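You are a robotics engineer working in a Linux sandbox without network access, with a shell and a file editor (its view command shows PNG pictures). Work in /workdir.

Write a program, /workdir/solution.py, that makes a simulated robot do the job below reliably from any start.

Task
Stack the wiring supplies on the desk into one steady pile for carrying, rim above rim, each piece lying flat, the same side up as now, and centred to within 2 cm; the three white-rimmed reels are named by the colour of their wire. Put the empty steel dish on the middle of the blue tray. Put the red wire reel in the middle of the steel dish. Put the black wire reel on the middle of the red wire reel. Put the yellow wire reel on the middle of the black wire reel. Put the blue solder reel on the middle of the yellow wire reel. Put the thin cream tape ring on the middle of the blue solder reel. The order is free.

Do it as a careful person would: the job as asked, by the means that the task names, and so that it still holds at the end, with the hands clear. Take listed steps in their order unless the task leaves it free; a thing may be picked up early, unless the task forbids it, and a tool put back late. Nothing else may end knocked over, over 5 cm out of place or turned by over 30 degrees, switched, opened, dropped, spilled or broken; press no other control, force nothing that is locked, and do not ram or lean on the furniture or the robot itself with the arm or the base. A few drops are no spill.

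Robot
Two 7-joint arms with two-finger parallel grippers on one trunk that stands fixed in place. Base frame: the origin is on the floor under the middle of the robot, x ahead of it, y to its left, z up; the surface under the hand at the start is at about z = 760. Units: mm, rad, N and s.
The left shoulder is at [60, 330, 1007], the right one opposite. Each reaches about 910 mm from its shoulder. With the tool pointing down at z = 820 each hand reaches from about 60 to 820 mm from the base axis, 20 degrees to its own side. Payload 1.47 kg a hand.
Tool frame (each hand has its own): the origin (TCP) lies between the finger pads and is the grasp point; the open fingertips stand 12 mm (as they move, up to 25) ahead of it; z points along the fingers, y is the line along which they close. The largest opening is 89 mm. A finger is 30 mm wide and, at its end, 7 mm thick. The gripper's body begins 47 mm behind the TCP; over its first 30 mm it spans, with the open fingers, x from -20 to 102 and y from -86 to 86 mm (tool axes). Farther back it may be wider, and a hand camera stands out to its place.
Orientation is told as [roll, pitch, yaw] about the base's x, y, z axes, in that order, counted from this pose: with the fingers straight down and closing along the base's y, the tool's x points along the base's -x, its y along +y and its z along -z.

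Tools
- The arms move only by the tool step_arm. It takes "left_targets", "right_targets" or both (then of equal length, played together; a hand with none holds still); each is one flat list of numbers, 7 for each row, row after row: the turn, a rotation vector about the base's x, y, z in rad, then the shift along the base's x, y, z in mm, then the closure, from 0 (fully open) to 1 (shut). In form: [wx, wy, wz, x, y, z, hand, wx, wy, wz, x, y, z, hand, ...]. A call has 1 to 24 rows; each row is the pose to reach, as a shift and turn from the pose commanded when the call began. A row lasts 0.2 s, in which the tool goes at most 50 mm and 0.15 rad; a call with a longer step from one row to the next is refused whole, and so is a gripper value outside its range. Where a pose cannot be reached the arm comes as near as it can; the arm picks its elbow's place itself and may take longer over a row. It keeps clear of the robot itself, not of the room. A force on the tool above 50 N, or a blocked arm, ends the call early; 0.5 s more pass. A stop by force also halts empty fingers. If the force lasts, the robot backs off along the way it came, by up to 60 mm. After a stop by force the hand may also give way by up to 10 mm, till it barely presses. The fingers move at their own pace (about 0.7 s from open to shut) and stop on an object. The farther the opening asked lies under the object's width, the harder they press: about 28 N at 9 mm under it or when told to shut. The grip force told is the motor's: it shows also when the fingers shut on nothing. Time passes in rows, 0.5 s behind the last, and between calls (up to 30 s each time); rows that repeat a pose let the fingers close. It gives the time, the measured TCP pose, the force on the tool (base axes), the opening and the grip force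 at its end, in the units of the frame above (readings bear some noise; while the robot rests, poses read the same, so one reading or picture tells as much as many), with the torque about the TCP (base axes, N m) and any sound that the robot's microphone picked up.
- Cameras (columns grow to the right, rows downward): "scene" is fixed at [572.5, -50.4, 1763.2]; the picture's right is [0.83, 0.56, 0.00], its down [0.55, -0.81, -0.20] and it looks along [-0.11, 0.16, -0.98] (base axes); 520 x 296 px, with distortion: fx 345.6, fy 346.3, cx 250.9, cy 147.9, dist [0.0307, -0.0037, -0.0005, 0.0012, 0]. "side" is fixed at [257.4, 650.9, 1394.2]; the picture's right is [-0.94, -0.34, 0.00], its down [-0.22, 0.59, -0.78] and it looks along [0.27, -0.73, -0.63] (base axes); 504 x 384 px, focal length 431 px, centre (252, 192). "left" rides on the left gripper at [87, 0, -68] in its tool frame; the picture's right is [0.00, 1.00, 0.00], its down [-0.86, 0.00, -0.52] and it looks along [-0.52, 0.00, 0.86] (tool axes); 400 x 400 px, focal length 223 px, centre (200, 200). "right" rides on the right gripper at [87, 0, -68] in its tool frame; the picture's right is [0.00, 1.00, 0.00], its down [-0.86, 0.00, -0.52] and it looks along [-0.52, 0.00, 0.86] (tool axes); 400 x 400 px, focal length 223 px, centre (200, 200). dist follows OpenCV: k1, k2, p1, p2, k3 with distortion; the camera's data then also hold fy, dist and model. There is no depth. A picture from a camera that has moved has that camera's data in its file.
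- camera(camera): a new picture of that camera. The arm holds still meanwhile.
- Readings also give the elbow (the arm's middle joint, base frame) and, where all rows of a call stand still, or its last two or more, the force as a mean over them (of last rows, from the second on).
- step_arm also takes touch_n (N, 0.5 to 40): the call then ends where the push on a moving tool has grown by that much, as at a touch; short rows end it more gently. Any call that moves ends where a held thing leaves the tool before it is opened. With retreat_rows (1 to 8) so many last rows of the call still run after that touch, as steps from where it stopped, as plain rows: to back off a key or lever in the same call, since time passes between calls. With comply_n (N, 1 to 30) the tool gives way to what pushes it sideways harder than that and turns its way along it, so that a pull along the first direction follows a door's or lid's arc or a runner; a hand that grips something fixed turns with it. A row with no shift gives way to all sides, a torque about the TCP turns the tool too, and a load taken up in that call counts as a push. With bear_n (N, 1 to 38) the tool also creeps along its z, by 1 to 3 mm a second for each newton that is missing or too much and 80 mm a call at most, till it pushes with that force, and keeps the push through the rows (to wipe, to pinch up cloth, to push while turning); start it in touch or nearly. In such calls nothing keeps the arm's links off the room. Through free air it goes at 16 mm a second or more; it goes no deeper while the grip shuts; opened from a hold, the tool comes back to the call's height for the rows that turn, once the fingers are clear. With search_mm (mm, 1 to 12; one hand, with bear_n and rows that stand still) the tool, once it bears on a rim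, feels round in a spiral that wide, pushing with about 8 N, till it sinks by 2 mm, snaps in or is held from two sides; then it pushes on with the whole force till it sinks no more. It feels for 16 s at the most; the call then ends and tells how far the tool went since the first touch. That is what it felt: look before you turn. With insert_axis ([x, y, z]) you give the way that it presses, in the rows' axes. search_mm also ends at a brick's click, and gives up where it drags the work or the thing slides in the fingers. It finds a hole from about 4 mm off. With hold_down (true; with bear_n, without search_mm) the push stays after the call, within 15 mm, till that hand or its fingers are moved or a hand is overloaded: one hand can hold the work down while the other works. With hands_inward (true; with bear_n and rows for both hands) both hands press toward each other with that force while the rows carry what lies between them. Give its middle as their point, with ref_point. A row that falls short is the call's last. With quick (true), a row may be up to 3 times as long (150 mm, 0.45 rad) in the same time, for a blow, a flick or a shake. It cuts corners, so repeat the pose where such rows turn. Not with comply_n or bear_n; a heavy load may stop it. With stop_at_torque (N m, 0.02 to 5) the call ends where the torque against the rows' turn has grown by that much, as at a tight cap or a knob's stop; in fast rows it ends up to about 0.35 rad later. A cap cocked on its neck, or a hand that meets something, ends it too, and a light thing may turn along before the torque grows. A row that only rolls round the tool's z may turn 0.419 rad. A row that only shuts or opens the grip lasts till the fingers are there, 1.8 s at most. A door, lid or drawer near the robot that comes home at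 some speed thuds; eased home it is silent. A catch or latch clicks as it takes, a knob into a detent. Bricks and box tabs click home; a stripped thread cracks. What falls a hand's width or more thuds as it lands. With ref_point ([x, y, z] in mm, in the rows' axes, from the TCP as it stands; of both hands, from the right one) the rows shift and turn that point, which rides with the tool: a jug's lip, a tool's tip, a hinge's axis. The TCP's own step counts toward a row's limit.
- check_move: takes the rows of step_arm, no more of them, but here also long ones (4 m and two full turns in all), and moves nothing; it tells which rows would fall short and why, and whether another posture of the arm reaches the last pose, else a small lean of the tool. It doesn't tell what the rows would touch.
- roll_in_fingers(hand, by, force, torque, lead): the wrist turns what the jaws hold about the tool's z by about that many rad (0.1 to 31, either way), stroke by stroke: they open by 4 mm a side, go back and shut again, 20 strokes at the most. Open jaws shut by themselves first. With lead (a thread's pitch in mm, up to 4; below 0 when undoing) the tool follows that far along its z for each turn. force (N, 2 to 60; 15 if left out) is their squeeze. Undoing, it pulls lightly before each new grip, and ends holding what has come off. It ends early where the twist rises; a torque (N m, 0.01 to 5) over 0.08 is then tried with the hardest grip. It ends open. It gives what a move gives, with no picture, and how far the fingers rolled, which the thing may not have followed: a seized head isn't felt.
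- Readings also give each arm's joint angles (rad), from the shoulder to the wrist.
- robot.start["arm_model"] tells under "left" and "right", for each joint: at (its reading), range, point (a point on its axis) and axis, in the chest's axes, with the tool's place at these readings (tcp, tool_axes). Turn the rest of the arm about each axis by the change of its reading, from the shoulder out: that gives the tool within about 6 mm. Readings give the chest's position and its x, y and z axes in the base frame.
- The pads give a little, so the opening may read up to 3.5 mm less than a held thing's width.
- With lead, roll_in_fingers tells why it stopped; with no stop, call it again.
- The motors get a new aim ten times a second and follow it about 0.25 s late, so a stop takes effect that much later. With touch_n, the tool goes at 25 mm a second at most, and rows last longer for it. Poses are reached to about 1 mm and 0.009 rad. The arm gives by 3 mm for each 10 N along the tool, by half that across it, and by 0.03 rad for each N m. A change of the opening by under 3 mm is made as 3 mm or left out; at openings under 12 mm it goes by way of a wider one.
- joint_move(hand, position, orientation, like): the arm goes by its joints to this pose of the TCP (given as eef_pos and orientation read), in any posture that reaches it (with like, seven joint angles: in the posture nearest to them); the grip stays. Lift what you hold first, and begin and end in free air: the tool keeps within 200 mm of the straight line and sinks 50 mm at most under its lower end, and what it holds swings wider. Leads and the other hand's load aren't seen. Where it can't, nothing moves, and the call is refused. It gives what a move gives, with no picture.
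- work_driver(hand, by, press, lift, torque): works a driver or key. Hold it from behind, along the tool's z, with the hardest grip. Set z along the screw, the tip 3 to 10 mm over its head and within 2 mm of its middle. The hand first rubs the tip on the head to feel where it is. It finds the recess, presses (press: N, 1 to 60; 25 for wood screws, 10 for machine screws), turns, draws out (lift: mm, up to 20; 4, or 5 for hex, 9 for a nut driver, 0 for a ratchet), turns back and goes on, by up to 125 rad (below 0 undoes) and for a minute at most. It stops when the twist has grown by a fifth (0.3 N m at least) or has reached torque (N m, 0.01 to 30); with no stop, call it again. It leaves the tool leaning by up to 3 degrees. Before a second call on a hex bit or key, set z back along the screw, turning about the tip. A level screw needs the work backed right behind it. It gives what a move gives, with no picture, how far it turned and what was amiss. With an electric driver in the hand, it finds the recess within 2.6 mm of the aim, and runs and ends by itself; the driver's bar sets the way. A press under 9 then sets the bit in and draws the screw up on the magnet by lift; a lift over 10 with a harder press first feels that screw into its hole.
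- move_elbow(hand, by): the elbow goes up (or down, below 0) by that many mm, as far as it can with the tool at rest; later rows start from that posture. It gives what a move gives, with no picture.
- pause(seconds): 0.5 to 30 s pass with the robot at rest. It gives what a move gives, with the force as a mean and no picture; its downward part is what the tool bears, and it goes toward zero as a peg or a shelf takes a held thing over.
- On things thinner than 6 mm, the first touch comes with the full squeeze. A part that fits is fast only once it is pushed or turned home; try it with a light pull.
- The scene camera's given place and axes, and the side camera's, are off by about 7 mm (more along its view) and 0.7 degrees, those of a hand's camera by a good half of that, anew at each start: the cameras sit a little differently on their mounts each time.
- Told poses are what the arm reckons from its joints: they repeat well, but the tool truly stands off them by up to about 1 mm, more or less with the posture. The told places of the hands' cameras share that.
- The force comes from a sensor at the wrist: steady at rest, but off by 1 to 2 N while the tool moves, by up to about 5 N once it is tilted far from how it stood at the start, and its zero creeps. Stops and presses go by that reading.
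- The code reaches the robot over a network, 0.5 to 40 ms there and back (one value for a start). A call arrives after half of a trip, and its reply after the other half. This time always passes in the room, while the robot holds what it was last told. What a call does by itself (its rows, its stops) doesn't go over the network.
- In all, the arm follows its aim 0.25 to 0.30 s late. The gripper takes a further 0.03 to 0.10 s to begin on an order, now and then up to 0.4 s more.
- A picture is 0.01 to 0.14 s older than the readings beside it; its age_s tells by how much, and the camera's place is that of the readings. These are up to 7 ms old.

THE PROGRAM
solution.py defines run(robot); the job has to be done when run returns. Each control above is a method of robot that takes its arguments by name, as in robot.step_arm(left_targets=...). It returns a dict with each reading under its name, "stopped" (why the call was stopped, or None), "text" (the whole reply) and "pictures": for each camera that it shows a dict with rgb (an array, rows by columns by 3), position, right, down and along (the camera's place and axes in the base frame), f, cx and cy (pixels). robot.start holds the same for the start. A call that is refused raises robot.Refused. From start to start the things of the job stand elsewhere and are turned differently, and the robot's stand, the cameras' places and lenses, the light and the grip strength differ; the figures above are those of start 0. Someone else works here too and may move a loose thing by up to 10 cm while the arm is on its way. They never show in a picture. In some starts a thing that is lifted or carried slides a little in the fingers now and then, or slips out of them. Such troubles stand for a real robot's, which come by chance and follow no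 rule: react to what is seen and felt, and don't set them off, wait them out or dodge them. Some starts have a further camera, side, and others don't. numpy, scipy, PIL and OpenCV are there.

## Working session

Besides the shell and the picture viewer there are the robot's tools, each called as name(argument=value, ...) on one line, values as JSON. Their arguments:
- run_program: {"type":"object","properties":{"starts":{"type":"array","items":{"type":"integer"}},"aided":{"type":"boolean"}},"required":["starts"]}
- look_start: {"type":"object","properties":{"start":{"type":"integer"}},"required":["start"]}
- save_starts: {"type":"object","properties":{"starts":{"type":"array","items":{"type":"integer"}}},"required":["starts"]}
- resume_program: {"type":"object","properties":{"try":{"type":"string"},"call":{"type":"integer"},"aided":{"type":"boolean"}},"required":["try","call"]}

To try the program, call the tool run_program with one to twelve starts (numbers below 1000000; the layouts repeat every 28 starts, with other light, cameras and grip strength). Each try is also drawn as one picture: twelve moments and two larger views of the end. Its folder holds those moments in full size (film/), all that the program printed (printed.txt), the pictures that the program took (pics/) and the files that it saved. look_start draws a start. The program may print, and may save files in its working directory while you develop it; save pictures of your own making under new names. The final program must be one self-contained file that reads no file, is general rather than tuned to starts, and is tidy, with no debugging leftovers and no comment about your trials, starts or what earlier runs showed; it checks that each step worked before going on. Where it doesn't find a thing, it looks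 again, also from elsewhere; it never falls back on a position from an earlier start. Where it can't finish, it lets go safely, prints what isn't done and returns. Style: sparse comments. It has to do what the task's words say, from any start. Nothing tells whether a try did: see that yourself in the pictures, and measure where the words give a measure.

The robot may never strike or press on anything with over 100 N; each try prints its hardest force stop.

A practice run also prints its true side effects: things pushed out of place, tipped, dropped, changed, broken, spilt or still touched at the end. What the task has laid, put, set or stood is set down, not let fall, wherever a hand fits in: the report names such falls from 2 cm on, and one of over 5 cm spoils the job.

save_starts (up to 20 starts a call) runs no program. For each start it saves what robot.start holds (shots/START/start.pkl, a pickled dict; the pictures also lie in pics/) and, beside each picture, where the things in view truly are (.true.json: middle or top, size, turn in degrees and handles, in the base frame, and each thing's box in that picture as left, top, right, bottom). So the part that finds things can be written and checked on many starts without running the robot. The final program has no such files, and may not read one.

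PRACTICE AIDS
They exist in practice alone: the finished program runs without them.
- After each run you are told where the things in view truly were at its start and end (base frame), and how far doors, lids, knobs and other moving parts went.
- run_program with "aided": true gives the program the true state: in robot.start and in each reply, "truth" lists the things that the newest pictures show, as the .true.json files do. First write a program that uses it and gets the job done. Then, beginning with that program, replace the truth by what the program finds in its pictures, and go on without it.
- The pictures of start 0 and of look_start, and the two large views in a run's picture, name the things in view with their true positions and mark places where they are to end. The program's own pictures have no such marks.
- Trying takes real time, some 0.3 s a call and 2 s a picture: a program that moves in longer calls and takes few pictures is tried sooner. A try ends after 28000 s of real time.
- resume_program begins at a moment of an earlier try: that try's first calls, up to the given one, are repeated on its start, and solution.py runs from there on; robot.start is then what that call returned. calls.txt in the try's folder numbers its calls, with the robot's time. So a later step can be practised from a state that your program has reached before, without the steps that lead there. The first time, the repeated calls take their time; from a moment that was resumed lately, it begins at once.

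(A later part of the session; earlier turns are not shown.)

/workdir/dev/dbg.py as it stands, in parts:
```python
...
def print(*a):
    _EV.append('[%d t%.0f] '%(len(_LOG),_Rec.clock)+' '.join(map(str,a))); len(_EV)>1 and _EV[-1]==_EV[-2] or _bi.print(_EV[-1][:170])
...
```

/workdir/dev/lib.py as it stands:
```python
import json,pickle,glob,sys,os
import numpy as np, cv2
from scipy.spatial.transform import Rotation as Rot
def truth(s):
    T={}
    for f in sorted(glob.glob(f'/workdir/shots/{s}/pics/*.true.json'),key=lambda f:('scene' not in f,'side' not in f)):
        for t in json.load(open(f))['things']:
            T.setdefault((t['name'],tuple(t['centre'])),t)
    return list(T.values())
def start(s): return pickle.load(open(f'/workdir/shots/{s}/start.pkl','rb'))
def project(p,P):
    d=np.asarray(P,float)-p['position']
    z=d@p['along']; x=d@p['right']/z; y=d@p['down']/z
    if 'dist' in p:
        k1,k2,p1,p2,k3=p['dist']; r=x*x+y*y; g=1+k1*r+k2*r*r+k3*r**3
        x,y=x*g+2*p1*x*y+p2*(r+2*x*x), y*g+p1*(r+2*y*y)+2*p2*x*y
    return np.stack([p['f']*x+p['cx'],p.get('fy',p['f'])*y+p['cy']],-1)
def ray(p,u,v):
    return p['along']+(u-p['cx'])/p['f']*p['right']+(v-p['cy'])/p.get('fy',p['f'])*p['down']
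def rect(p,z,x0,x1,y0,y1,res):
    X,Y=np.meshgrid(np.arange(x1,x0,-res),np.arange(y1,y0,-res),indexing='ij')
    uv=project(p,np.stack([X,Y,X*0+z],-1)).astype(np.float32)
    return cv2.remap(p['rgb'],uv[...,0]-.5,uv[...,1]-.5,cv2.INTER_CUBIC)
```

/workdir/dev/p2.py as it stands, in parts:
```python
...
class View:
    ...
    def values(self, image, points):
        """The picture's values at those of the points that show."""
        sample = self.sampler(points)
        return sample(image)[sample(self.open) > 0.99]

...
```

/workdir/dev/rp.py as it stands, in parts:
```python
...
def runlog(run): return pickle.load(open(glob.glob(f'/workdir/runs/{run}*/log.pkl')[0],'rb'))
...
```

```bash
cd /workdir/dev; python3 - <<'E'
from rp import *
for run in('008_start7','008_start0','009_start29','009_start53','009_start39','009_start33','009_start48'):
    st,L,V=runlog(run); o=[]
    for h,sg in(('left',1),('right',-1)):
        E=np.array([x[h+'_elbow'] for n,k,x in L if n=='step_arm']); Q=np.array([x[h+'_joint angles'] for n,k,x in L if n=='step_arm'])
        o.append('%s start %s elbow0 %s minz %d in %d q7 %.2f'%(h[0],np.round(st[h+'_eef_pos'][:2]),np.round(st[h+'_elbow']),E[:,2].min(),(E[:,1]*sg).min(),np.abs(Q[:,6]).max()))
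    print(run,*o)
st,L,V=runlog('009_start48')
for n,k,x in L[:110]:
    if n=='step_arm' and len(list(k.values())[0])>70 and 'right' in list(k)[0]:
        h='right'; print(np.round(x[h+'_eef_pos']),round(np.degrees(x[h+'_orientation'][2])),np.round(x[h+'_elbow']),np.round(x[h+'_joint angles'],2).tolist())
print(st['arm_model']['right']['range'],st['arm_model']['left']['range'])
E
grep -E "draw|tape" ../runs/009_start39/events.txt | cut -c1-150 | tail -22 | head -12
```

```text
008_start7 l start [434. 160.] elbow0 [  57.  348. 1304.] minz 1197 in 174 q7 2.80 r start [ 477. -250.] elbow0 [ 112. -473. 1263.] minz 1167 in 93 q7 3.04
008_start0 l start [423. 187.] elbow0 [  36.  366. 1301.] minz 1086 in 174 q7 2.80 r start [ 504. -233.] elbow0 [ 108. -364. 1299.] minz 1169 in 112 q7 3.00
009_start29 l start [430. 170.] elbow0 [  46.  357. 1303.] minz 1143 in 119 q7 2.81 r start [ 425. -184.] elbow0 [  86. -441. 1282.] minz 1166 in 106 q7 3.01
009_start53 l start [448. 118.] elbow0 [  77.  329. 1304.] minz 1196 in 172 q7 2.81 r start [ 450. -276.] elbow0 [  86. -499. 1251.] minz 1169 in 95 q7 3.03
009_start39 l start [486. 223.] elbow0 [ 118.  438. 1278.] minz 1073 in 111 q7 3.00 r start [ 374. -118.] elbow0 [  49. -394. 1297.] minz 1192 in 142 q7 2.89
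009_start33 l start [440. 142.] elbow0 [  65.  341. 1304.] minz 1197 in 172 q7 2.82 r start [ 401. -231.] elbow0 [  62. -489. 1259.] minz 1182 in 107 q7 3.01
009_start48 l start [422. 190.] elbow0 [  36.  366. 1301.] minz 1199 in 175 q7 2.84 r start [ 443. -134.] elbow0 [  78. -341. 1304.] minz 1172 in 155 q7 2.85
[ 500. -130.  981.] -10 [ 116. -300. 1298.] [0.83, 0.04, -0.41, 1.96, 0.01, 1.15, -2.54]
[459.  40. 920.] -10 [ 145. -225. 1272.] [1.0, 0.3, -0.28, 1.81, 0.09, 1.04, -2.28]
[521. 100. 920.] -90 [ 183. -156. 1215.] [1.06, 0.64, -0.45, 1.35, 0.28, 1.22, -0.98]
[560.  -0. 940.] -180 [ 169. -166. 1230.] [1.18, 0.59, -0.79, 1.49, 0.43, 1.24, 0.32]
[617.   8. 985.] -52 [ 224. -174. 1201.] [0.86, 0.7, -0.44, 1.07, 0.12, 1.4, -1.73]
[ 280. -291. 1080.] -20 [-105. -439. 1229.] [0.53, -0.9, -0.2, 2.4, -0.16, 1.63, -2.4]
[ 510. -117.  900.] -10 [ 147. -279. 1287.] [0.64, 0.17, -0.2, 2.04, 0.04, 0.94, -2.56]
[561.  29. 857.] 0 [ 222. -197. 1218.] [0.72, 0.6, -0.12, 1.52, 0.08, 1.02, -2.57]
[490.  29. 839.] 0 [ 187. -211. 1248.] [0.78, 0.45, -0.09, 1.83, 0.05, 0.87, -2.48]
[659. -86. 832.] -10 [ 273. -225. 1187.] [0.49, 0.75, -0.15, 1.36, 0.12, 1.04, -2.64]
[[-3.05433, 3.05433], [-2.02458, 2.05949], [-3.05433, 3.05433], [-0.05236, 3.15905], [-3.05433, 3.05433], [-1.65806, 3.10669], [-3.05433, 3.05433]] [[-3.05433, 3.05433], [-2.02458, 2.05949], [-3.05433, 3.05433], [-0.05236, 3.15905], [-3.05433, 3.05433], [-1.65806, 3.10669], [-3.05433, 3.05433]]
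[169 t345] plan_grasp ('tape ring', 'left', [848.5, 195.7, 789.9, 10.0, 35.0, 0.0], 1.8) cpu0.1
[169 t345] plan_grasp ('tape ring', 'left', [866.0, 207.2, 789.7, 20.0, 40.0, 0.0], 1.7) cpu0.1
[169 t345] plan_grasp ('tape ring', 'left', [878.7, 227.7, 789.7, 10.0, 40.0, 0.0], 0.9) cpu0.0
[169 t345] plan_grasp ('tape ring', None, None, 0.0) cpu0.0
[169 t345] plan_grasp ('tape ring', None, None, 0.0) cpu0.0
[169 t345] plan_grasp ('tape ring', 'left', [901.3, 327.4, 789.7, 20.0, 40.0, 0.0], 0.6) cpu0.0
[169 t345] plan_grasp ('tape ring', 'left', [870.0, 352.8, 789.9, 20.0, 30.0, 0.0], 0.6) cpu0.1
[169 t345] plan_grasp ('tape ring', 'left', [832.2, 363.3, 789.3, 30.0, 20.0, 0.0], 0.9) cpu0.3
[169 t345] plan_grasp ('tape ring', 'left', [751.9, 174.1, 785.5, 10.0, 0.0, 0.0], 8.7) cpu0.7
[169 t345] plan_grasp ('tape ring', 'left', [790.3, 151.2, 789.3, 20.0, 20.0, 0.0], 25.0) cpu0.0
[178 t385] draw_out True cpu8.8
[178 t385] pick ('tape ring', []) cpu9.1
```

```bash
cd /workdir; ls; ls dev; cat dev/build.sh; cat dev/p1.py
```

```text
dev
pics
runs
shots
solution.py
start0
a.txt
b.txt
base.py
base2.py
build.sh
clean.py
cloud0.pkl
cloud1.pkl
cloud10.pkl
cloud11.pkl
cloud13.pkl
cloud16.pkl
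cloud18.pkl
cloud20.pkl
cloud21.pkl
cloud25.pkl
cloud5.pkl
cloud6.pkl
collect.py
dbg.py
kin.py
lib.py
m_left.png
m_scene.png
m_side.png
mont.py
o.png
o2.png
p1.py
p1_old.py
p2.py
p2_old.py
p3.py
p4.py
p5.py
r1.py
rp.py
s2.py
srch.py
srch2.py
st1.py
summ.py
t1.py
t2.py
t3.py
t4.py
t5.py
t6.py
tv.py
v1.py
v2.py
v3.py
#!/bin/bash
cd /workdir/dev; cat p1.py p2.py p3.py p4.py p5.py > clean.py
if [ "$1" = clean ]; then cp clean.py ../solution.py; else cat clean.py dbg.py > ../solution.py; fi
python3 -c "import ast;ast.parse(open('../solution.py').read())"; wc -l ../solution.py
"""Stack the wiring supplies on the blue tray.

Units are mm and N. A hand's pose is [x, y, z, yaw, lean, roll], with the angles in degrees.
"""
from collections import namedtuple
from functools import lru_cache
from itertools import permutations, product

import cv2
import numpy as np
from scipy.optimize import least_squares
from scipy.spatial import cKDTree
from scipy.spatial.transform import Rotation

DESK = 760.0
UP = np.array([0.0, 0.0, 1.0])
TOOL_DOWN = np.diag([-1.0, 1.0, -1.0])
CAMERA = np.array([87.0, 0.0, -68.0])
WIDEST = 88.9
REACH = 638.0
AMPLE = 25.0
TIGHT = 7.0

# seat: height of the surface that bears the next piece; bite: the fingertips' depth below the top
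Piece = namedtuple("Piece", "name kind radius height seat bite")
TRAY = Piece("blue tray", "tray", 79.0, 20.0, 4.0, 0.0)
DISH = Piece("steel dish", "dish", 40.5, 32.0, 4.0, 14.0)
RED = Piece("red wire reel", "reel", 32.0, 32.0, 32.0, 9.0)
BLACK = Piece("black wire reel", "reel", 32.0, 32.0, 32.0, 24.0)
YELLOW = Piece("yellow wire reel", "reel", 32.0, 32.0, 32.0, 24.0)
SOLDER = Piece("blue solder reel", "solder", 27.0, 26.0, 26.0, 20.0)
TAPE = Piece("tape ring", "tape", 16.5, 5.0, 5.0, 4.0)
ORDER = (TRAY, DISH, RED, BLACK, YELLOW, SOLDER, TAPE)
PILED_TOP = {piece: DESK + piece.height + sum(p.seat for p in ORDER[:i]) for i, piece in enumerate(ORDER)}
WIRE = {RED: (0.33, 0.09), BLACK: (0.02, 0.06), YELLOW: (0.07, 0.28)}
TRAY_HALF = np.array([65.0, 45.0])


class Setback(Exception):
    """A step did not work out."""


class Slip(Setback):
    """A piece left the fingers."""


# ---------------------------------------------------------------- geometry

def turn(vector):
    return Rotation.from_rotvec(vector).as_matrix()


def attitude(poses):
    """The tool's axes; a positive lean lowers the hand camera."""
    return Rotation.from_euler("ZYX", poses[..., 3:] * [1, -1, 1], degrees=True).as_matrix() @ TOOL_DOWN


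def angles_of(tool, near_yaw):
    yaw, pitch, roll = Rotation.from_matrix(tool @ TOOL_DOWN).as_euler("ZYX", degrees=True)
    return np.array([near_yaw + (yaw - near_yaw + 180) % 360 - 180, -pitch, roll])


def shifted(poses, shift):
    poses = np.array(poses, float)
    poses[..., :3] += shift
    return poses


def between(start, goal, pace, turning=7.0):
    count = max(np.linalg.norm(goal[:3] - start[:3]) / pace, np.linalg.norm(goal[3:] - start[3:]) / turning)
    return np.linspace(start, goal, int(count) + 2)


def at(point, z):
    return np.array([point[0], point[1], z], float)


def gap(a, b):
    return np.linalg.norm(np.asarray(a)[..., :2] - np.asarray(b)[..., :2], axis=-1)


def circle(radius, count=48):
    angles = np.arange(count) * 2 * np.pi / count
    return radius * np.stack([np.cos(angles), np.sin(angles), 0 * angles], 1)


def outline(piece, count=72):
    """Points of a piece's top edge about its middle, and their outward normals."""
    if piece.kind != "tray":
        return circle(piece.radius, count), circle(1.0, count)
    points, normals = [], []
    for axis, sign in ((0, 1), (1, 1), (0, -1), (1, -1)):
        span = TRAY_HALF[1 - axis] - 9
        for along in np.linspace(-span, span, count // 4):
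            normals.append(sign * np.eye(3)[axis])
            points.append(normals[-1] * TRAY_HALF[axis] + along * np.eye(3)[1 - axis])
    return np.array(points), np.array(normals)


def tip_reach(opening):
    """How far the fingertips stand ahead of the TCP; they swing on 55 mm links."""
    return np.sqrt(55.0 ** 2 - (opening / 2 - 8.9) ** 2) - 30.0


def hand_boxes(opening):
    """The gripper as boxes [x0, x1, y0, y1, z0, z1] in tool axes; the camera sees the first seven."""
    half, tip = opening / 2, tip_reach(opening)
    side = [[-15.5, 15.5, half, half + 8, tip - 12, tip],
            [-16, 16, half, half + 13, tip - 50, tip - 10],
            [-16, 16, 0.8 * half + 2, 50 + 0.8 * half, tip - 95, tip - 45]]
    mirrored = [[x0, x1, -y1, -y0, z0, z1] for x0, x1, y0, y1, z0, z1 in side]
    body = [[-24, 24, -52, 52, -75, -46], [-31, 31, -52, 52, -110, -75], [-37, 37, -49, 49, -150, -110],
            [-58, -30, -18, 18, -116, -80], [76, 108, -18, 18, -97, -63], [30, 80, -8, 8, -125, -88]]
    return np.array(side + mirrored + body, float)


def box_points(box, pitch):
    grid = np.meshgrid(*[np.linspace(lo, hi, int((hi - lo) / pitch) + 2) for lo, hi in box.reshape(3, 2)])
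    points = np.stack(grid, -1).reshape(-1, 3)
    return points[((points == box[0::2]) | (points == box[1::2])).any(1)]


def hand_points(opening):
    wrist = [circle(38, 14) + z * UP for z in range(-160, -290, -20)]
    return np.vstack([box_points(box, 8 if box[5] > 10 else 16) for box in hand_boxes(opening)] + wrist)


def fingertips(pose, opening):
    return pose[:3] + np.vstack([box_points(box, 5) for box in hand_boxes(opening)[[0, 3]]]) @ attitude(pose).T


class Sighting:
    """A piece's pose: the middle of its top edge, and its axes."""

    def __init__(self, piece, top, axes=np.eye(3)):
        self.piece, self.top, self.axes = piece, np.array(top, float), axes
        self.quality = self.shown = 0.0

    def world(self, points):
        return self.top + points @ self.axes.T

    def surface(self):
        rim = outline(self.piece, 64 if self.piece is TRAY else 32)[0]
        wall = [rim - depth * UP for depth in np.linspace(0, self.piece.height, 4)]
        lid = [rim[::2] * share for share in (0.35, 0.7) if self.piece is not TRAY]
        return self.world(np.vstack(wall + lid))

    def in_hand(self, pose):
        tool = attitude(pose)
        return Sighting(self.piece, (self.top - pose[:3]) @ tool, tool.T @ self.axes)

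    def in_room(self, pose):
        tool = attitude(pose)
        return Sighting(self.piece, pose[:3] + tool @ self.top, tool @ self.axes)

    @property
    def foot(self):
        return self.top - self.piece.height * self.axes[:, 2]

    @property
    def tilt(self):
        return float(np.degrees(np.arccos(min(1.0, self.axes[2, 2]))))
```

```bash
cd /workdir; cat dev/p2.py
```

```text
# ---------------------------------------------------------------- finding the pieces

class View:
    """One picture of a hand camera, with what the hand hides masked out."""

    def __init__(self, picture, pose, opening, mount=None):
        self.rgb = picture["rgb"].astype(np.float32)
        self.told = np.array(picture["position"]), np.array([picture[k] for k in ("right", "down", "along")])
        self.focal = np.array([picture["f"], picture.get("fy", picture["f"])])
        self.centre = np.array([picture["cx"], picture["cy"]]) - 0.5
        self.matrix = np.block([[np.diag(self.focal), self.centre[:, None]], [UP]])
        if picture.get("dist") is not None:
            self.rgb = cv2.undistort(self.rgb, self.matrix, np.array(picture["dist"], float))
        self.pose, self.opening = pose, opening
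        red, green, blue = cv2.split(cv2.GaussianBlur(self.rgb, (0, 0), 0.6))
        self.pale, self.blue = np.sqrt(red + 4) / 16, (green - red) / (green + red + 30)
        self.blue -= np.median(self.blue)
        self.cues = {TRAY: np.minimum(self.blue, 0.15), SOLDER: np.sqrt(blue + 4) / 10 - self.pale}
        self.calibrate(mount)

    def mounted(self, mount):
        position, axes = self.told
        return position + mount[:3] @ axes, turn(mount[3:]) @ axes

    def calibrate(self, mount):
        self.position, self.axes = self.mounted(np.zeros(6) if mount is None else mount)
        self.open = np.ones(self.rgb.shape[:2], np.float32)
        for box in hand_boxes(self.opening)[:7]:
            self.hide(self.pose[:3] + box_points(box, 200) @ attitude(self.pose).T, 14 if mount is None else 2)

    def hide(self, points, border=2):
        if ((points - self.position) @ self.axes[2]).min() > 5:
            hull = cv2.convexHull(np.round(self.project(points)).astype(np.int32))
            cv2.fillConvexPoly(self.open, hull, 0)
            cv2.polylines(self.open, [hull], True, 0, 2 * border)

    def project(self, points, placed=None):
        position, axes = placed or (self.position, self.axes)
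        local = (points - position) @ axes.T
        return local[..., :2] / np.maximum(local[..., 2:], 1e-3) * self.focal + self.centre

    def sampler(self, points):
        pixels = self.project(points).astype(np.float32).reshape(-1, points.shape[-2], 2).clip(-9, 9999)
        return lambda image: cv2.remap(image, pixels, None, cv2.INTER_LINEAR).reshape(points.shape[:-1] + image.shape[2:])

    def visible(self, points):
        return self.sampler(points)(self.open) > 0.99

    def values(self, image, points):
        """The picture's values at those of the points that show."""
        sample = self.sampler(points)
        return sample(image)[sample(self.open) > 0.99]

    def pixel_size(self, point):
        return float(np.linalg.norm(point - self.position) / self.focal[0])

    def cue(self, piece):
        return self.cues.get(piece, self.pale)


def level_grid(middle, z, half, pitch):
    steps = np.arange(-half, half + pitch, pitch)
    return np.stack(np.broadcast_arrays(middle[0] + steps[None, :], middle[1] + steps[:, None], z), -1)


def edge_points(view, seen, span):
    """Search across a piece's outline for its edge: offsets, which points show, and which have an edge."""
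    piece = seen.piece
    points, normals = outline(piece)
    size = view.pixel_size(seen.top)
    step = np.full(len(points), max(size, 0.8))
    offsets = np.arange(-span, span + 1e-6, 0.25 * size)
    toward = (view.position - seen.world(points)) @ seen.axes
    slope = (toward * normals).sum(1) / toward[:, 2]

    def across(shift):
        reach = offsets + shift[:, None]
        return view.sampler(seen.world(points[:, None] + reach[..., None] * normals[:, None]))(view.cue(piece))

    if piece is TRAY:
        points = points + np.maximum(0, piece.height * slope - 3)[:, None] * normals
    if piece is TAPE:
        points, band = points - 1.5 * normals - 2.5 * UP, 1.5 + 2.5 * np.abs(slope)
        inner, step = np.maximum(band - step, 0), band + step
        response = np.minimum(across(inner) - across(step), across(-inner) - across(-step))
    elif piece is DISH:
        points, step = points - 0.6 * normals, 0.8 + step
        response = across(0 * step) - 0.7 * across(step) - 0.3 * across(-step)
    else:
        response = across(-step) - across(step)
    margin = step[:, None] * normals
    shown = view.visible(seen.world(points + 1.3 * margin)) & view.visible(seen.world(points - margin))
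    best = (response * (1 - 0.4 * (offsets / span) ** 2)).argmax(1)
    strong = response[np.arange(len(best)), best] > (0.02 if piece is DISH else 0.035)
    return points + offsets[best, None] * normals, normals, offsets[best], shown, shown & strong


def refine(view, seen, free=False, span=4.0):
    """Fit the outline to the picture: in its plane or, if free, also in height and tilt."""
    piece = seen.piece
    size = view.pixel_size(seen.top)
    for reach in (max(span, 3 * size), max(span, 3 * size), max(span / 2, 2 * size), max(1.5, 1.5 * size)):
        found, normals, offsets, shown, good = edge_points(view, seen, reach)
        if good.sum() < 10:
            return Sighting(piece, seen.top, seen.axes)
        normals, offsets, found = normals[good], offsets[good], found[good]
        columns = [normals[:, 0], normals[:, 1]]
        if piece is TRAY:
            columns.append(np.cross(found, normals)[:, 2] / 50)
        elif free:
            rays = (seen.world(found) - view.position) @ seen.axes
            lift = -(rays * normals).sum(1) / rays[:, 2]
            columns += [lift, lift * found[:, 1] / 30, -lift * found[:, 0] / 30]
        design, weights = np.stack(columns, 1), np.ones(len(offsets))
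        for _ in range(6):
            normal = design.T * weights
            step = np.linalg.solve(normal @ design + 0.02 * np.eye(len(columns)), normal @ offsets)
            errors = offsets - design @ step
            weights = 1 / (1 + (errors / (0.6 * size + 0.2)) ** 2)
        if piece is TRAY:
            shift, spin = at(step, 0), step[2] / 50 * UP
        else:
            shift, spin = (step[:3], at(step[3:] / 30, 0)) if free else (at(step, 0), np.zeros(3))
        seen = Sighting(piece, seen.world(shift), seen.axes @ turn(spin))
    seen.shown = shown.mean()
    seen.quality = (np.abs(errors) < 0.8 * size + 0.5).sum() / max(shown.sum(), 24)
    return seen


def looks_right(view, seen):
    """Check the colours of the top face against the kind of piece."""
    def level(image, radii, share=50):
        values = view.values(image, seen.world(np.vstack([circle(radius, 24) for radius in radii])))
        return np.percentile(values, share) if len(values) > 3 else np.nan

    piece = seen.piece
    if piece is TRAY:
        return np.percentile(np.r_[view.values(view.blue, seen.world(0.9 * outline(TRAY)[0])), 0], 30) > 0.1
    if piece is SOLDER:
        return level(view.blue, (19, 23), 20) > 0.1 and level(view.rgb[..., 2], (4,), 25) < 0.8 * level(view.rgb[..., 2], (21,))
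    if piece is DISH:
        return level(view.blue, (15,)) < 0.1
    if piece is TAPE:
        return level(view.blue, (15,)) < 0.1 and level(view.pale, (5, 9)) < level(view.pale, (15,)) - 0.05
    face = level(view.pale, (14, 26), 15)
    even = face > max(0.45, 0.75 * level(view.pale, (14, 26)))
    return even and level(view.blue, (14, 26)) < 0.1 and level(view.pale, (4, 6), 20) < 0.9 * face


def detect(view, piece, z, around=None, within=380.0, least_shown=0.55):
    """The level pieces of this kind whose top edge is at height z, the best first."""
    if around is None:
        around = view.position + view.axes[2] * 200
    pitch = {TRAY: 4.0, DISH: 1.5, TAPE: 1.5}.get(piece, 2.0)
    grid = level_grid(around, z, within + piece.radius + 8, pitch)
    sample = view.sampler(grid)
    flat = cv2.GaussianBlur(sample(view.cue(piece)), (0, 0), 0.8)
    shown = cv2.erode((sample(view.open) > 0.99).astype(np.uint8), np.ones((3, 3), np.uint8))
    slope = np.stack([cv2.Sobel(flat, cv2.CV_32F, 1, 0), cv2.Sobel(flat, cv2.CV_32F, 0, 1)]) / 8
    slope *= shown / np.maximum(np.hypot(*slope), 0.012)

    points, normals = outline(piece, 96)
    if piece in (DISH, TAPE):
        inner = 4 if piece is TAPE else 3
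        points, normals = np.vstack([points + normals, points - inner * normals]), np.vstack([1.3 * normals, -0.7 * normals])
    half = int(piece.radius / pitch) + 3
    spins = [turn(angle * UP) for angle in np.radians(np.arange(0, 180, 6 if piece is TRAY else 180))]
    scores = np.zeros((len(spins),) + flat.shape, np.float32)
    for (i, spin), axis in product(enumerate(spins), (0, 1)):
        cells = np.round(points @ spin.T / pitch).astype(int) + half
        kernel = np.zeros((2 * half + 1, 2 * half + 1), np.float32)
        np.add.at(kernel, (cells[:, 1], cells[:, 0]), -(normals @ spin.T)[:, axis] / len(points))
        scores[i] += cv2.filter2D(slope[axis], -1, kernel, borderType=cv2.BORDER_CONSTANT)
    score, spin = scores.max(0), scores.argmax(0)

    found = []
    for _ in range(6):
        row, column = np.unravel_index(score.argmax(), score.shape)
        if score[row, column] < 0.5 * least_shown:
            break
        cv2.circle(score, (int(column), int(row)), int(0.5 * piece.radius / pitch), 0, -1)
        seen = refine(view, Sighting(piece, grid[row, column], spins[spin[row, column]]), span=2 * pitch)
        if seen.quality > 0.65 and seen.shown > least_shown and gap(seen.top, around) < within:
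            if looks_right(view, seen) and all(gap(seen.top, other.top) > piece.radius for other in found):
                found.append(seen)
    return sorted(found, key=lambda seen: -seen.quality * seen.shown)


def wire_colour(view, seen):
    """How red and how yellow the wire between a reel's flanges is; None if it doesn't show."""
    toward = view.position - seen.top
    slope = np.hypot(*toward[:2]) / toward[2]
    if slope < 0.45:
        return None
    angles = np.arctan2(toward[1], toward[0]) + np.linspace(-0.6, 0.6, 9)
    depths = np.linspace(5 + 7 / slope, 26, 4)
    wire = view.values(view.rgb, seen.top + [[26 * np.cos(a), 26 * np.sin(a), -d] for a in angles for d in depths])
    face = view.values(view.rgb, seen.world(circle(20, 24)))
    if len(wire) < 27 or len(face) < 6:
        return None
    red, green, blue = np.median(wire, 0) / np.median(face, 0)
    return np.array([red - green, green - blue]) / (red + green + 0.25)


def colour_misfit(piece, colour):
    return 0.15 if colour is None else np.linalg.norm(colour - WIRE[piece])


def grouped_sightings(views, piece):
    """The (view, sighting) pairs of a kind of piece on the desk, by place, the best supported place first."""
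    pairs = [(view, seen) for view in views for seen in detect(view, piece, DESK + piece.height)]
    groups = []
    for pair in sorted(pairs, key=lambda pair: pair[0].pixel_size(pair[1].top)):
        group = next((group for group in groups if gap(group[0][1].top, pair[1].top) < 16), None)
        if group:
            group.append(pair)
        else:
            groups.append([pair])
    return sorted(groups, key=lambda group: -sum((seen.quality * seen.shown) ** 4 for _, seen in group))


def merged(piece, group):
    weights = [(seen.quality * seen.shown / view.pixel_size(seen.top)) ** 4 for view, seen in group]
    top = np.average([seen.top for _, seen in group], 0, weights)
    return Sighting(piece, top, group[int(np.argmax(weights))][1].axes)


def identify(views, wanted):
    """Where each of the wanted pieces lies on the desk, as far as the views show it."""
    found = {}
    reels = [piece for piece in wanted if piece in WIRE]
    groups = grouped_sightings(views, RED)[:len(reels)] if reels else []
    colours = [[c for c in (wire_colour(*pair) for pair in group) if c is not None] for group in groups]
    colours = [np.median(c, 0) if c else None for c in colours]
    names = min(permutations(reels, len(groups)), key=lambda names: sum(map(colour_misfit, names, colours)))
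    for piece, group in zip(names, groups):
        found[piece] = merged(piece, group)
    for piece in (piece for piece in (SOLDER, TRAY, DISH, TAPE) if piece in wanted):
        for seen in (merged(piece, group) for group in grouped_sightings(views, piece)):
            if all(gap(seen.top, other.top) > 40 for other in found.values()):
                found[piece] = seen
                break
    return found


def solve_mounts(views_by_hand):
    """Correct each hand camera's mount so that all views agree on where the reels are."""
    hand_of = {view: i for i, views in enumerate(views_by_hand) for view in views}
    groups = grouped_sightings(hand_of, RED)[:3] + grouped_sightings(hand_of, SOLDER)[:1]
    marks = [(view, i, seen.top[2], view.project(seen.top))
             for i, group in enumerate(groups) for view, seen in group if seen.shown * seen.quality > 0.75]
    spread = np.tile([3.0] * 3 + [0.006] * 3, len(views_by_hand))

    def errors(x):
        mounts, places = (x[:len(spread)] * spread).reshape(-1, 6), x[len(spread):].reshape(-1, 2)
        misses = [view.project(at(places[i], z), view.mounted(mounts[hand_of[view]])) - pixel for view, i, z, pixel in marks]
        misses = np.ravel(misses) / 0.5
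        return np.r_[misses / (1 + (misses / 2) ** 2) ** 0.25, x[:len(spread)]]

    guess = np.r_[0 * spread, np.ravel([group[0][1].top[:2] for group in groups])]
    return (least_squares(errors, guess).x[:len(spread)] * spread).reshape(-1, 6)
```

```bash
cd /workdir; cat dev/p3.py dev/p4.py
```

```text
# ---------------------------------------------------------------- finding what is in the way

def depth_points(view, neighbours):
    """Plane-sweep stereo: the points off the desk on which a picture and its neighbours agree."""
    def grey(other):
        return cv2.GaussianBlur(np.sqrt(other.rgb.mean(2) + 4), (0, 0), 0.7)

    def mean(image):
        return cv2.blur(image, (7, 7))

    def agreement(plane):
        first, second = np.zeros_like(own), np.zeros_like(own)
        for other, picture in zip(neighbours, pictures):
            warp = other.matrix @ other.axes @ (view.axes.T + np.outer(view.position - other.position, plane)) @ unproject
            seen = cv2.warpPerspective(picture, warp, own.shape[::-1], flags=cv2.INTER_LINEAR | cv2.WARP_INVERSE_MAP)
            seen_mean = mean(seen)
            match = 2 * (mean(own * seen) - own_mean * seen_mean) / (own_spread + mean(seen * seen) - seen_mean ** 2)
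            match -= 0.15 * np.abs(own_mean - seen_mean)
            first, second = np.maximum(first, match), np.maximum(second, np.minimum(first, match))
        return (first + second) / 2

    own, pictures = grey(view), [grey(other) * other.open for other in neighbours]
    own_mean, unproject = mean(own), np.linalg.inv(view.matrix)
    own_spread = mean(own * own) - own_mean ** 2 + 0.004
    nearness = np.linspace(1 / 560, 1 / 130, 100)
    on_desk = np.maximum(*[agreement(view.axes[:, 2] / (z - view.position[2])) for z in (DESK, DESK + 5)])
    best, layer = np.maximum(0.7, on_desk + 0.12), np.zeros(own.shape, np.int16)
    for i, near in enumerate(nearness):
        match = agreement(near * UP)
        layer[match > best] = i
        best = np.maximum(best, match)
    layer[cv2.erode(view.open, np.ones((7, 7))) < 1] = 0
    cv2.filterSpeckles(layer, 0, 30, 1)
    rows, columns = np.nonzero(layer)
    rays = np.stack([columns, rows, np.ones(len(rows))], 1) @ unproject.T @ view.axes
    return view.position + rays / nearness[layer[rows, columns], None]


def thinned(points, pitch=5.0):
    return np.unique(np.round(points / pitch), axis=0) * pitch


def apart_from(points, pieces, margin):
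    for seen in pieces:
        points = points[(gap(points, seen.top) > seen.piece.radius + margin) | (points[:, 2] > seen.top[2] + 2 * margin)]
    return points


def standing_things(sweeps, pieces):
    """Points of whatever rises from the desk or hangs over it, from rows of neighbouring views."""
    clouds = []
    for views in sweeps:
        for i in range(1, len(views) - 1):
            points = depth_points(views[i], views[max(0, i - 2):i] + views[i + 1:i + 3])
            clouds.append(thinned(points[(points[:, 2] > DESK + 13) & (points[:, 2] < DESK + 260)], 2.5))
    points = np.vstack(clouds)
    votes = sum(cKDTree(cloud).query(points, distance_upper_bound=5)[0] < 5 for cloud in clouds)
    points = apart_from(points[votes >= 2], pieces, 14)
    # Unseen space counts as filled: under low things, and behind high ones.
    low, high = points[points[:, 2] < DESK + 120], points[points[:, 2] >= DESK + 120]
    below = np.vstack([low - depth * UP for depth in range(0, 120, 8)])
    behind = [high + high * [1, 1, 0] / gap(high, [0, 0])[:, None] * depth for depth in range(0, 60, 12)]
    return np.vstack([thinned(below[below[:, 2] > DESK], 3.0), thinned(np.vstack(behind))])


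def lying_things(views, pieces):
    """Points of pale flat things on the desk, such as sachets and leads."""
    grid = level_grid([600, 0], DESK + 2, 420, 3.0)
    bright, total = np.zeros(grid.shape[:2]), np.zeros(grid.shape[:2])
    for view in views:
        sample = view.sampler(grid)
        pale, shown = sample(view.pale), (sample(view.open) > 0.99) & (gap(grid, view.position) < 330)
        if shown.any():
            bright += shown & (pale > np.median(pale[shown]) + 0.22)
            total += shown
    return apart_from(grid[bright > 0.6 * total], pieces, 5)


class Obstacles:
    def __init__(self, *clouds):
        self.tree = cKDTree(np.vstack([np.full((1, 3), 1e4), *clouds]))

    def distance(self, points, limit=AMPLE):
        return np.minimum(self.tree.query(points, distance_upper_bound=limit)[0], limit)

    def clearance(self, shape, poses, limit=AMPLE):
        """The room round a shape in tool axes, at each pose; the desk counts for all but the fingers."""
        points = poses[:, None, :3] + shape @ attitude(poses).transpose(0, 2, 1)
        over_desk = points[:, shape[:, 2] < -45, 2].min(1) - DESK
        return np.minimum(self.distance(points, limit).min(1), over_desk)


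# ---------------------------------------------------------------- the arms

class Hand:
    def __init__(self, robot, name):
        self.robot, self.name = robot, name
        self.side = 1 if name == "left" else -1
        self.shoulder = np.array([60.0, 330.0 * self.side, 1007.0])
        self.pose, self.asked, self.mount, self.load = np.zeros(6), WIDEST, None, None
        self.note(robot.start)

    def note(self, reply):
        tool = Rotation.from_euler("xyz", reply[self.name + "_orientation"]).as_matrix() @ TOOL_DOWN
        self.pose = np.r_[reply[self.name + "_eef_pos"], angles_of(tool, self.pose[3])]
        self.opening = reply[self.name + "_width"]

    def look(self):
        view = View(self.robot.camera(camera=self.name)["pictures"][self.name], self.pose, self.opening, self.mount)
        if self.load:
            self.measure_load(view)
        return view

    def measure_load(self, view):
        """See how the piece sits in the fingers now, and mask it out of the view."""
        piece, expected = self.load.piece, self.load.in_room(self.pose)
        nudges = [attitude(self.pose) @ [x, 0, z] for x, z in product((0, -7, 7), (0, 7))]
        fits = [refine(view, Sighting(piece, expected.top + nudge, expected.axes), piece is not TAPE, 5) for nudge in nudges]
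        fits = [fit for fit in fits if abs(fit.in_hand(self.pose).top[1]) < 4 and np.linalg.norm(fit.top - expected.top) < 22]
        best = max(fits, key=lambda fit: fit.quality, default=None)
        if best and best.quality > 0.65:
            now = best.in_hand(self.pose)
            self.load.top[1] = now.top[1]
            if np.linalg.norm(now.top - self.load.top) > 3.5 or np.linalg.norm(now.axes[:, 2] - self.load.axes[:, 2]) > 0.06:
                self.load = now
        view.hide(self.load.in_room(self.pose).surface())

    def holds(self, piece):
        return abs(self.opening - 2 * piece.radius + 1) < 4

    def play(self, poses, **guard):
        origin, closure = self.pose, 1 - self.asked / WIDEST
        for first in range(0, len(poses), 24):
            part = poses[first:first + 24]
            turns = Rotation.from_matrix(attitude(part) @ attitude(origin).T).as_rotvec()
            rows = np.hstack([turns, part[:, :3] - origin[:3], np.full((len(part), 1), closure)])
            reply = self.robot.step_arm(**{self.name + "_targets": rows.ravel().tolist()}, **guard)
            self.note(reply)
            if self.load and reply["stopped"]:
                self.note(self.robot.pause(seconds=0.5))
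            if self.load and not self.holds(self.load.piece):
                piece, self.load = self.load.piece, None
                raise Slip(f"the {piece.name} slipped out of the fingers")
            if reply["stopped"]:
                return reply["stopped"]
            origin = part[-1]
        return None

    def move(self, *poses, paces=(12.0,)):
        legs = zip((self.pose,) + poses, poses, paces * len(poses))
        stopped = self.play(np.vstack([np.vstack([between(a, b, pace)[1:], b]) for a, b, pace in legs] + [poses[-1]]))
        if stopped or np.linalg.norm(self.pose - poses[-1]) > 6:
            raise Setback(f"the {self.name} hand didn't arrive ({stopped or 'out of reach'})")

    def feel(self, goal, force=3.0, pace=2.0):
        """Move slowly toward the goal; tells whether a touch came first."""
        return bool(self.play(between(self.pose, goal, pace)[1:], touch_n=force))

    def rise(self, by):
        self.move(shifted(self.pose, by * UP), paces=(8.0,))

    def set_opening(self, opening):
        opening = min(opening, WIDEST)
        if opening != self.asked:
            self.asked = opening
            self.play(np.tile(self.pose, (3, 1)))

    def let_go(self):
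        piece, self.load = self.load.piece, None
        self.set_opening(2 * piece.radius + 14)

    def stretch(self, poses):
        """The distance that upper arm and forearm have to span."""
        axis = attitude(poses)[..., 2]
        arm = poses[..., :3] - 247 * axis - self.shoulder
        along = (arm * axis).sum(-1)
        return np.hypot(along, np.sqrt((arm ** 2).sum(-1) - along ** 2) - 76)

    def awkwardness(self, poses):
        """A cost in mm of clearance; infinite beyond the arm's reach or the last joint's range."""
        arm = poses[:, :3] - self.shoulder
        winding = self.side * (poses[:, 3] - np.degrees(np.arctan2(arm[:, 1], arm[:, 0])))
        stretch = self.stretch(poses)
        cost = 0.2 * np.hypot(poses[:, 4], poses[:, 5]) + 0.015 * np.abs(winding - 35)
        cost += 0.2 * np.maximum(stretch - 625, 0) + 0.01 * gap(poses, self.shoulder)
        return np.where((stretch < REACH) & (winding > 15) & (winding < 330), cost, np.inf)

    def attitudes(self, leans=(0,), rolls=(0,), pitch=10):
        return np.array([(0, 0, 0, self.side * yaw, lean, roll)
                         for yaw, lean, roll in product(range(-90, 370, pitch), leans, rolls)], float)

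    def shape(self):
        points = hand_points(self.opening)
        return np.vstack([points, self.load.surface()]) if self.load else points

    def route(self, goal, obstacles):
        """Two waypoints for a way to the goal that keeps clear, and keeps a load low."""
        start, shape = self.pose, self.shape()
        ends = np.array([start, goal])
        room_at_ends = obstacles.clearance(shape, ends)

        @lru_cache(None)
        def lack(a, b):
            poses = between(np.array(a), np.array(b), 9.0, 4.0)
            wanted = (room_at_ends - 2 + 0.06 * np.linalg.norm(poses[:, None, :3] - ends[:, :3], axis=2)).min(1)
            missing = np.minimum(wanted, AMPLE - 3) - obstacles.clearance(shape, poses)
            return max(0.0, missing.max(), self.stretch(poses).max() - REACH - 5)

        if self.load:
            level = start[2] + max(0.0, DESK + 40 - self.load.in_room(start).foot[2])
        else:
            level = max(start[2], goal[2], DESK + 70)
        detours = np.vstack([np.zeros(3), circle(45, 8), circle(100, 8), circle(180, 8)])
        ways = []
        for rise, out, back in product((0, 25, 55, 100, 160), detours, detours):
            way = np.array([start, start, goal, goal])
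            way[1:3, :3] += [out, back]
            way[1:3, 2] = level + rise
            length = np.linalg.norm(np.diff(way[:, :3], axis=0), axis=1).sum()
            ways.append((length + np.linalg.norm([out, back]) + rise * (3 if self.load else 1), way))
        least, best = np.inf, None
        for _, way in sorted(ways, key=lambda option: option[0]):
            a, b, c, d = map(tuple, way)
            if max(lack(a, b), lack(c, d)) < least - 1 and lack(b, c) < least - 1:
                least, best = max(lack(a, b), lack(c, d), lack(b, c)), way
                if least <= 1:
                    break
        if least > max(3.0, min(room_at_ends.min(), AMPLE - 3) - 5):
            raise Setback(f"no clear way for the {self.name} hand")
        return best[1], best[2]


Choice = namedtuple("Choice", "hand pose room")


def choose(options, opening, hard, soft=None, shifts=((0, 0, 0),)):
    """Of each hand's poses, the one with the most room; soft obstacles only count close to the fingertips."""
    shape = hand_points(opening)
    ranked = [(cost, hand, pose) for hand, poses in options for cost, pose in zip(hand.awkwardness(poses), poses)]
    best, top_score = Choice(None, None, 0.0), -np.inf
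    for cost, hand, pose in sorted(ranked, key=lambda option: option[0]):
        if AMPLE + 12 - cost <= top_score or cost == np.inf:
            break
        sweep = shifted(np.tile(pose, (len(shifts), 1)), shifts)
        if hand.stretch(sweep).max() > REACH + 3:
            continue
        room = hard.clearance(shape, sweep).min()
        score = room - cost - (50 if room < TIGHT else 0)
        score += 1.5 * soft.distance(fingertips(pose, opening), 8).min() if soft else 12
        if score > top_score:
            best, top_score = Choice(hand, pose, room), score
    return best


def grasp_poses(seen, poses):
    """Put the fingertips round a piece; of leaning fingers, their low corners."""
    piece, inset = seen.piece, np.clip(poses[:, 4], -12, 12)
    tips = np.stack(np.broadcast_arrays(inset, 0, tip_reach(2 * piece.radius)), 1)
    corner = (15.5 - np.abs(inset)) * np.abs(np.sin(np.radians(poses[:, 4])))
    return shifted(poses, seen.top - np.einsum("nij,nj->ni", attitude(poses), tips) + np.outer(corner - piece.bite, UP))


def hook_poses(seen, poses):
    """Put a corner of the shut fingers into a ring."""
    tool = attitude(poses)
    downhill = -np.sign(tool[:, 2, :2])
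    inner, corner = [np.einsum("nij,nj->ni", tool, np.c_[downhill * half, np.full(len(poses), tip_reach(0))])
                     for half in ([11.5, 3.5], [15.5, 7.0])]
    return shifted(poses, np.c_[seen.top[:2] - inner[:, :2], DESK + 1 - corner[:, 2]])


def look_poses(point, height, poses, slant=8.0):
    """Put the camera so high over a point, which it sees that many degrees off the tool's axis."""
    tool = attitude(poses)
    ray = tool @ [-np.sin(np.radians(slant)), 0, np.cos(np.radians(slant))]
    return np.c_[point + ray * height / ray[:, 2:] - tool @ CAMERA, poses[:, 3:]]


def setting_pose(load, spot, pose):
    """The pose near this attitude that puts the held piece level with its foot on the spot."""
    axis = load.in_room(pose).axes[:, 2]
    levelling = turn(np.cross(axis, UP) * np.arccos(min(1.0, axis[2])) / max(np.hypot(*axis[:2]), 1e-9))
    angles = angles_of(levelling @ attitude(pose), pose[3])
    pose = np.r_[0, 0, 0, pose[3], angles[1] if abs(angles[1] - pose[4]) > 3 else pose[4], pose[5]]
    return shifted(pose, spot - load.in_room(pose).foot)
```

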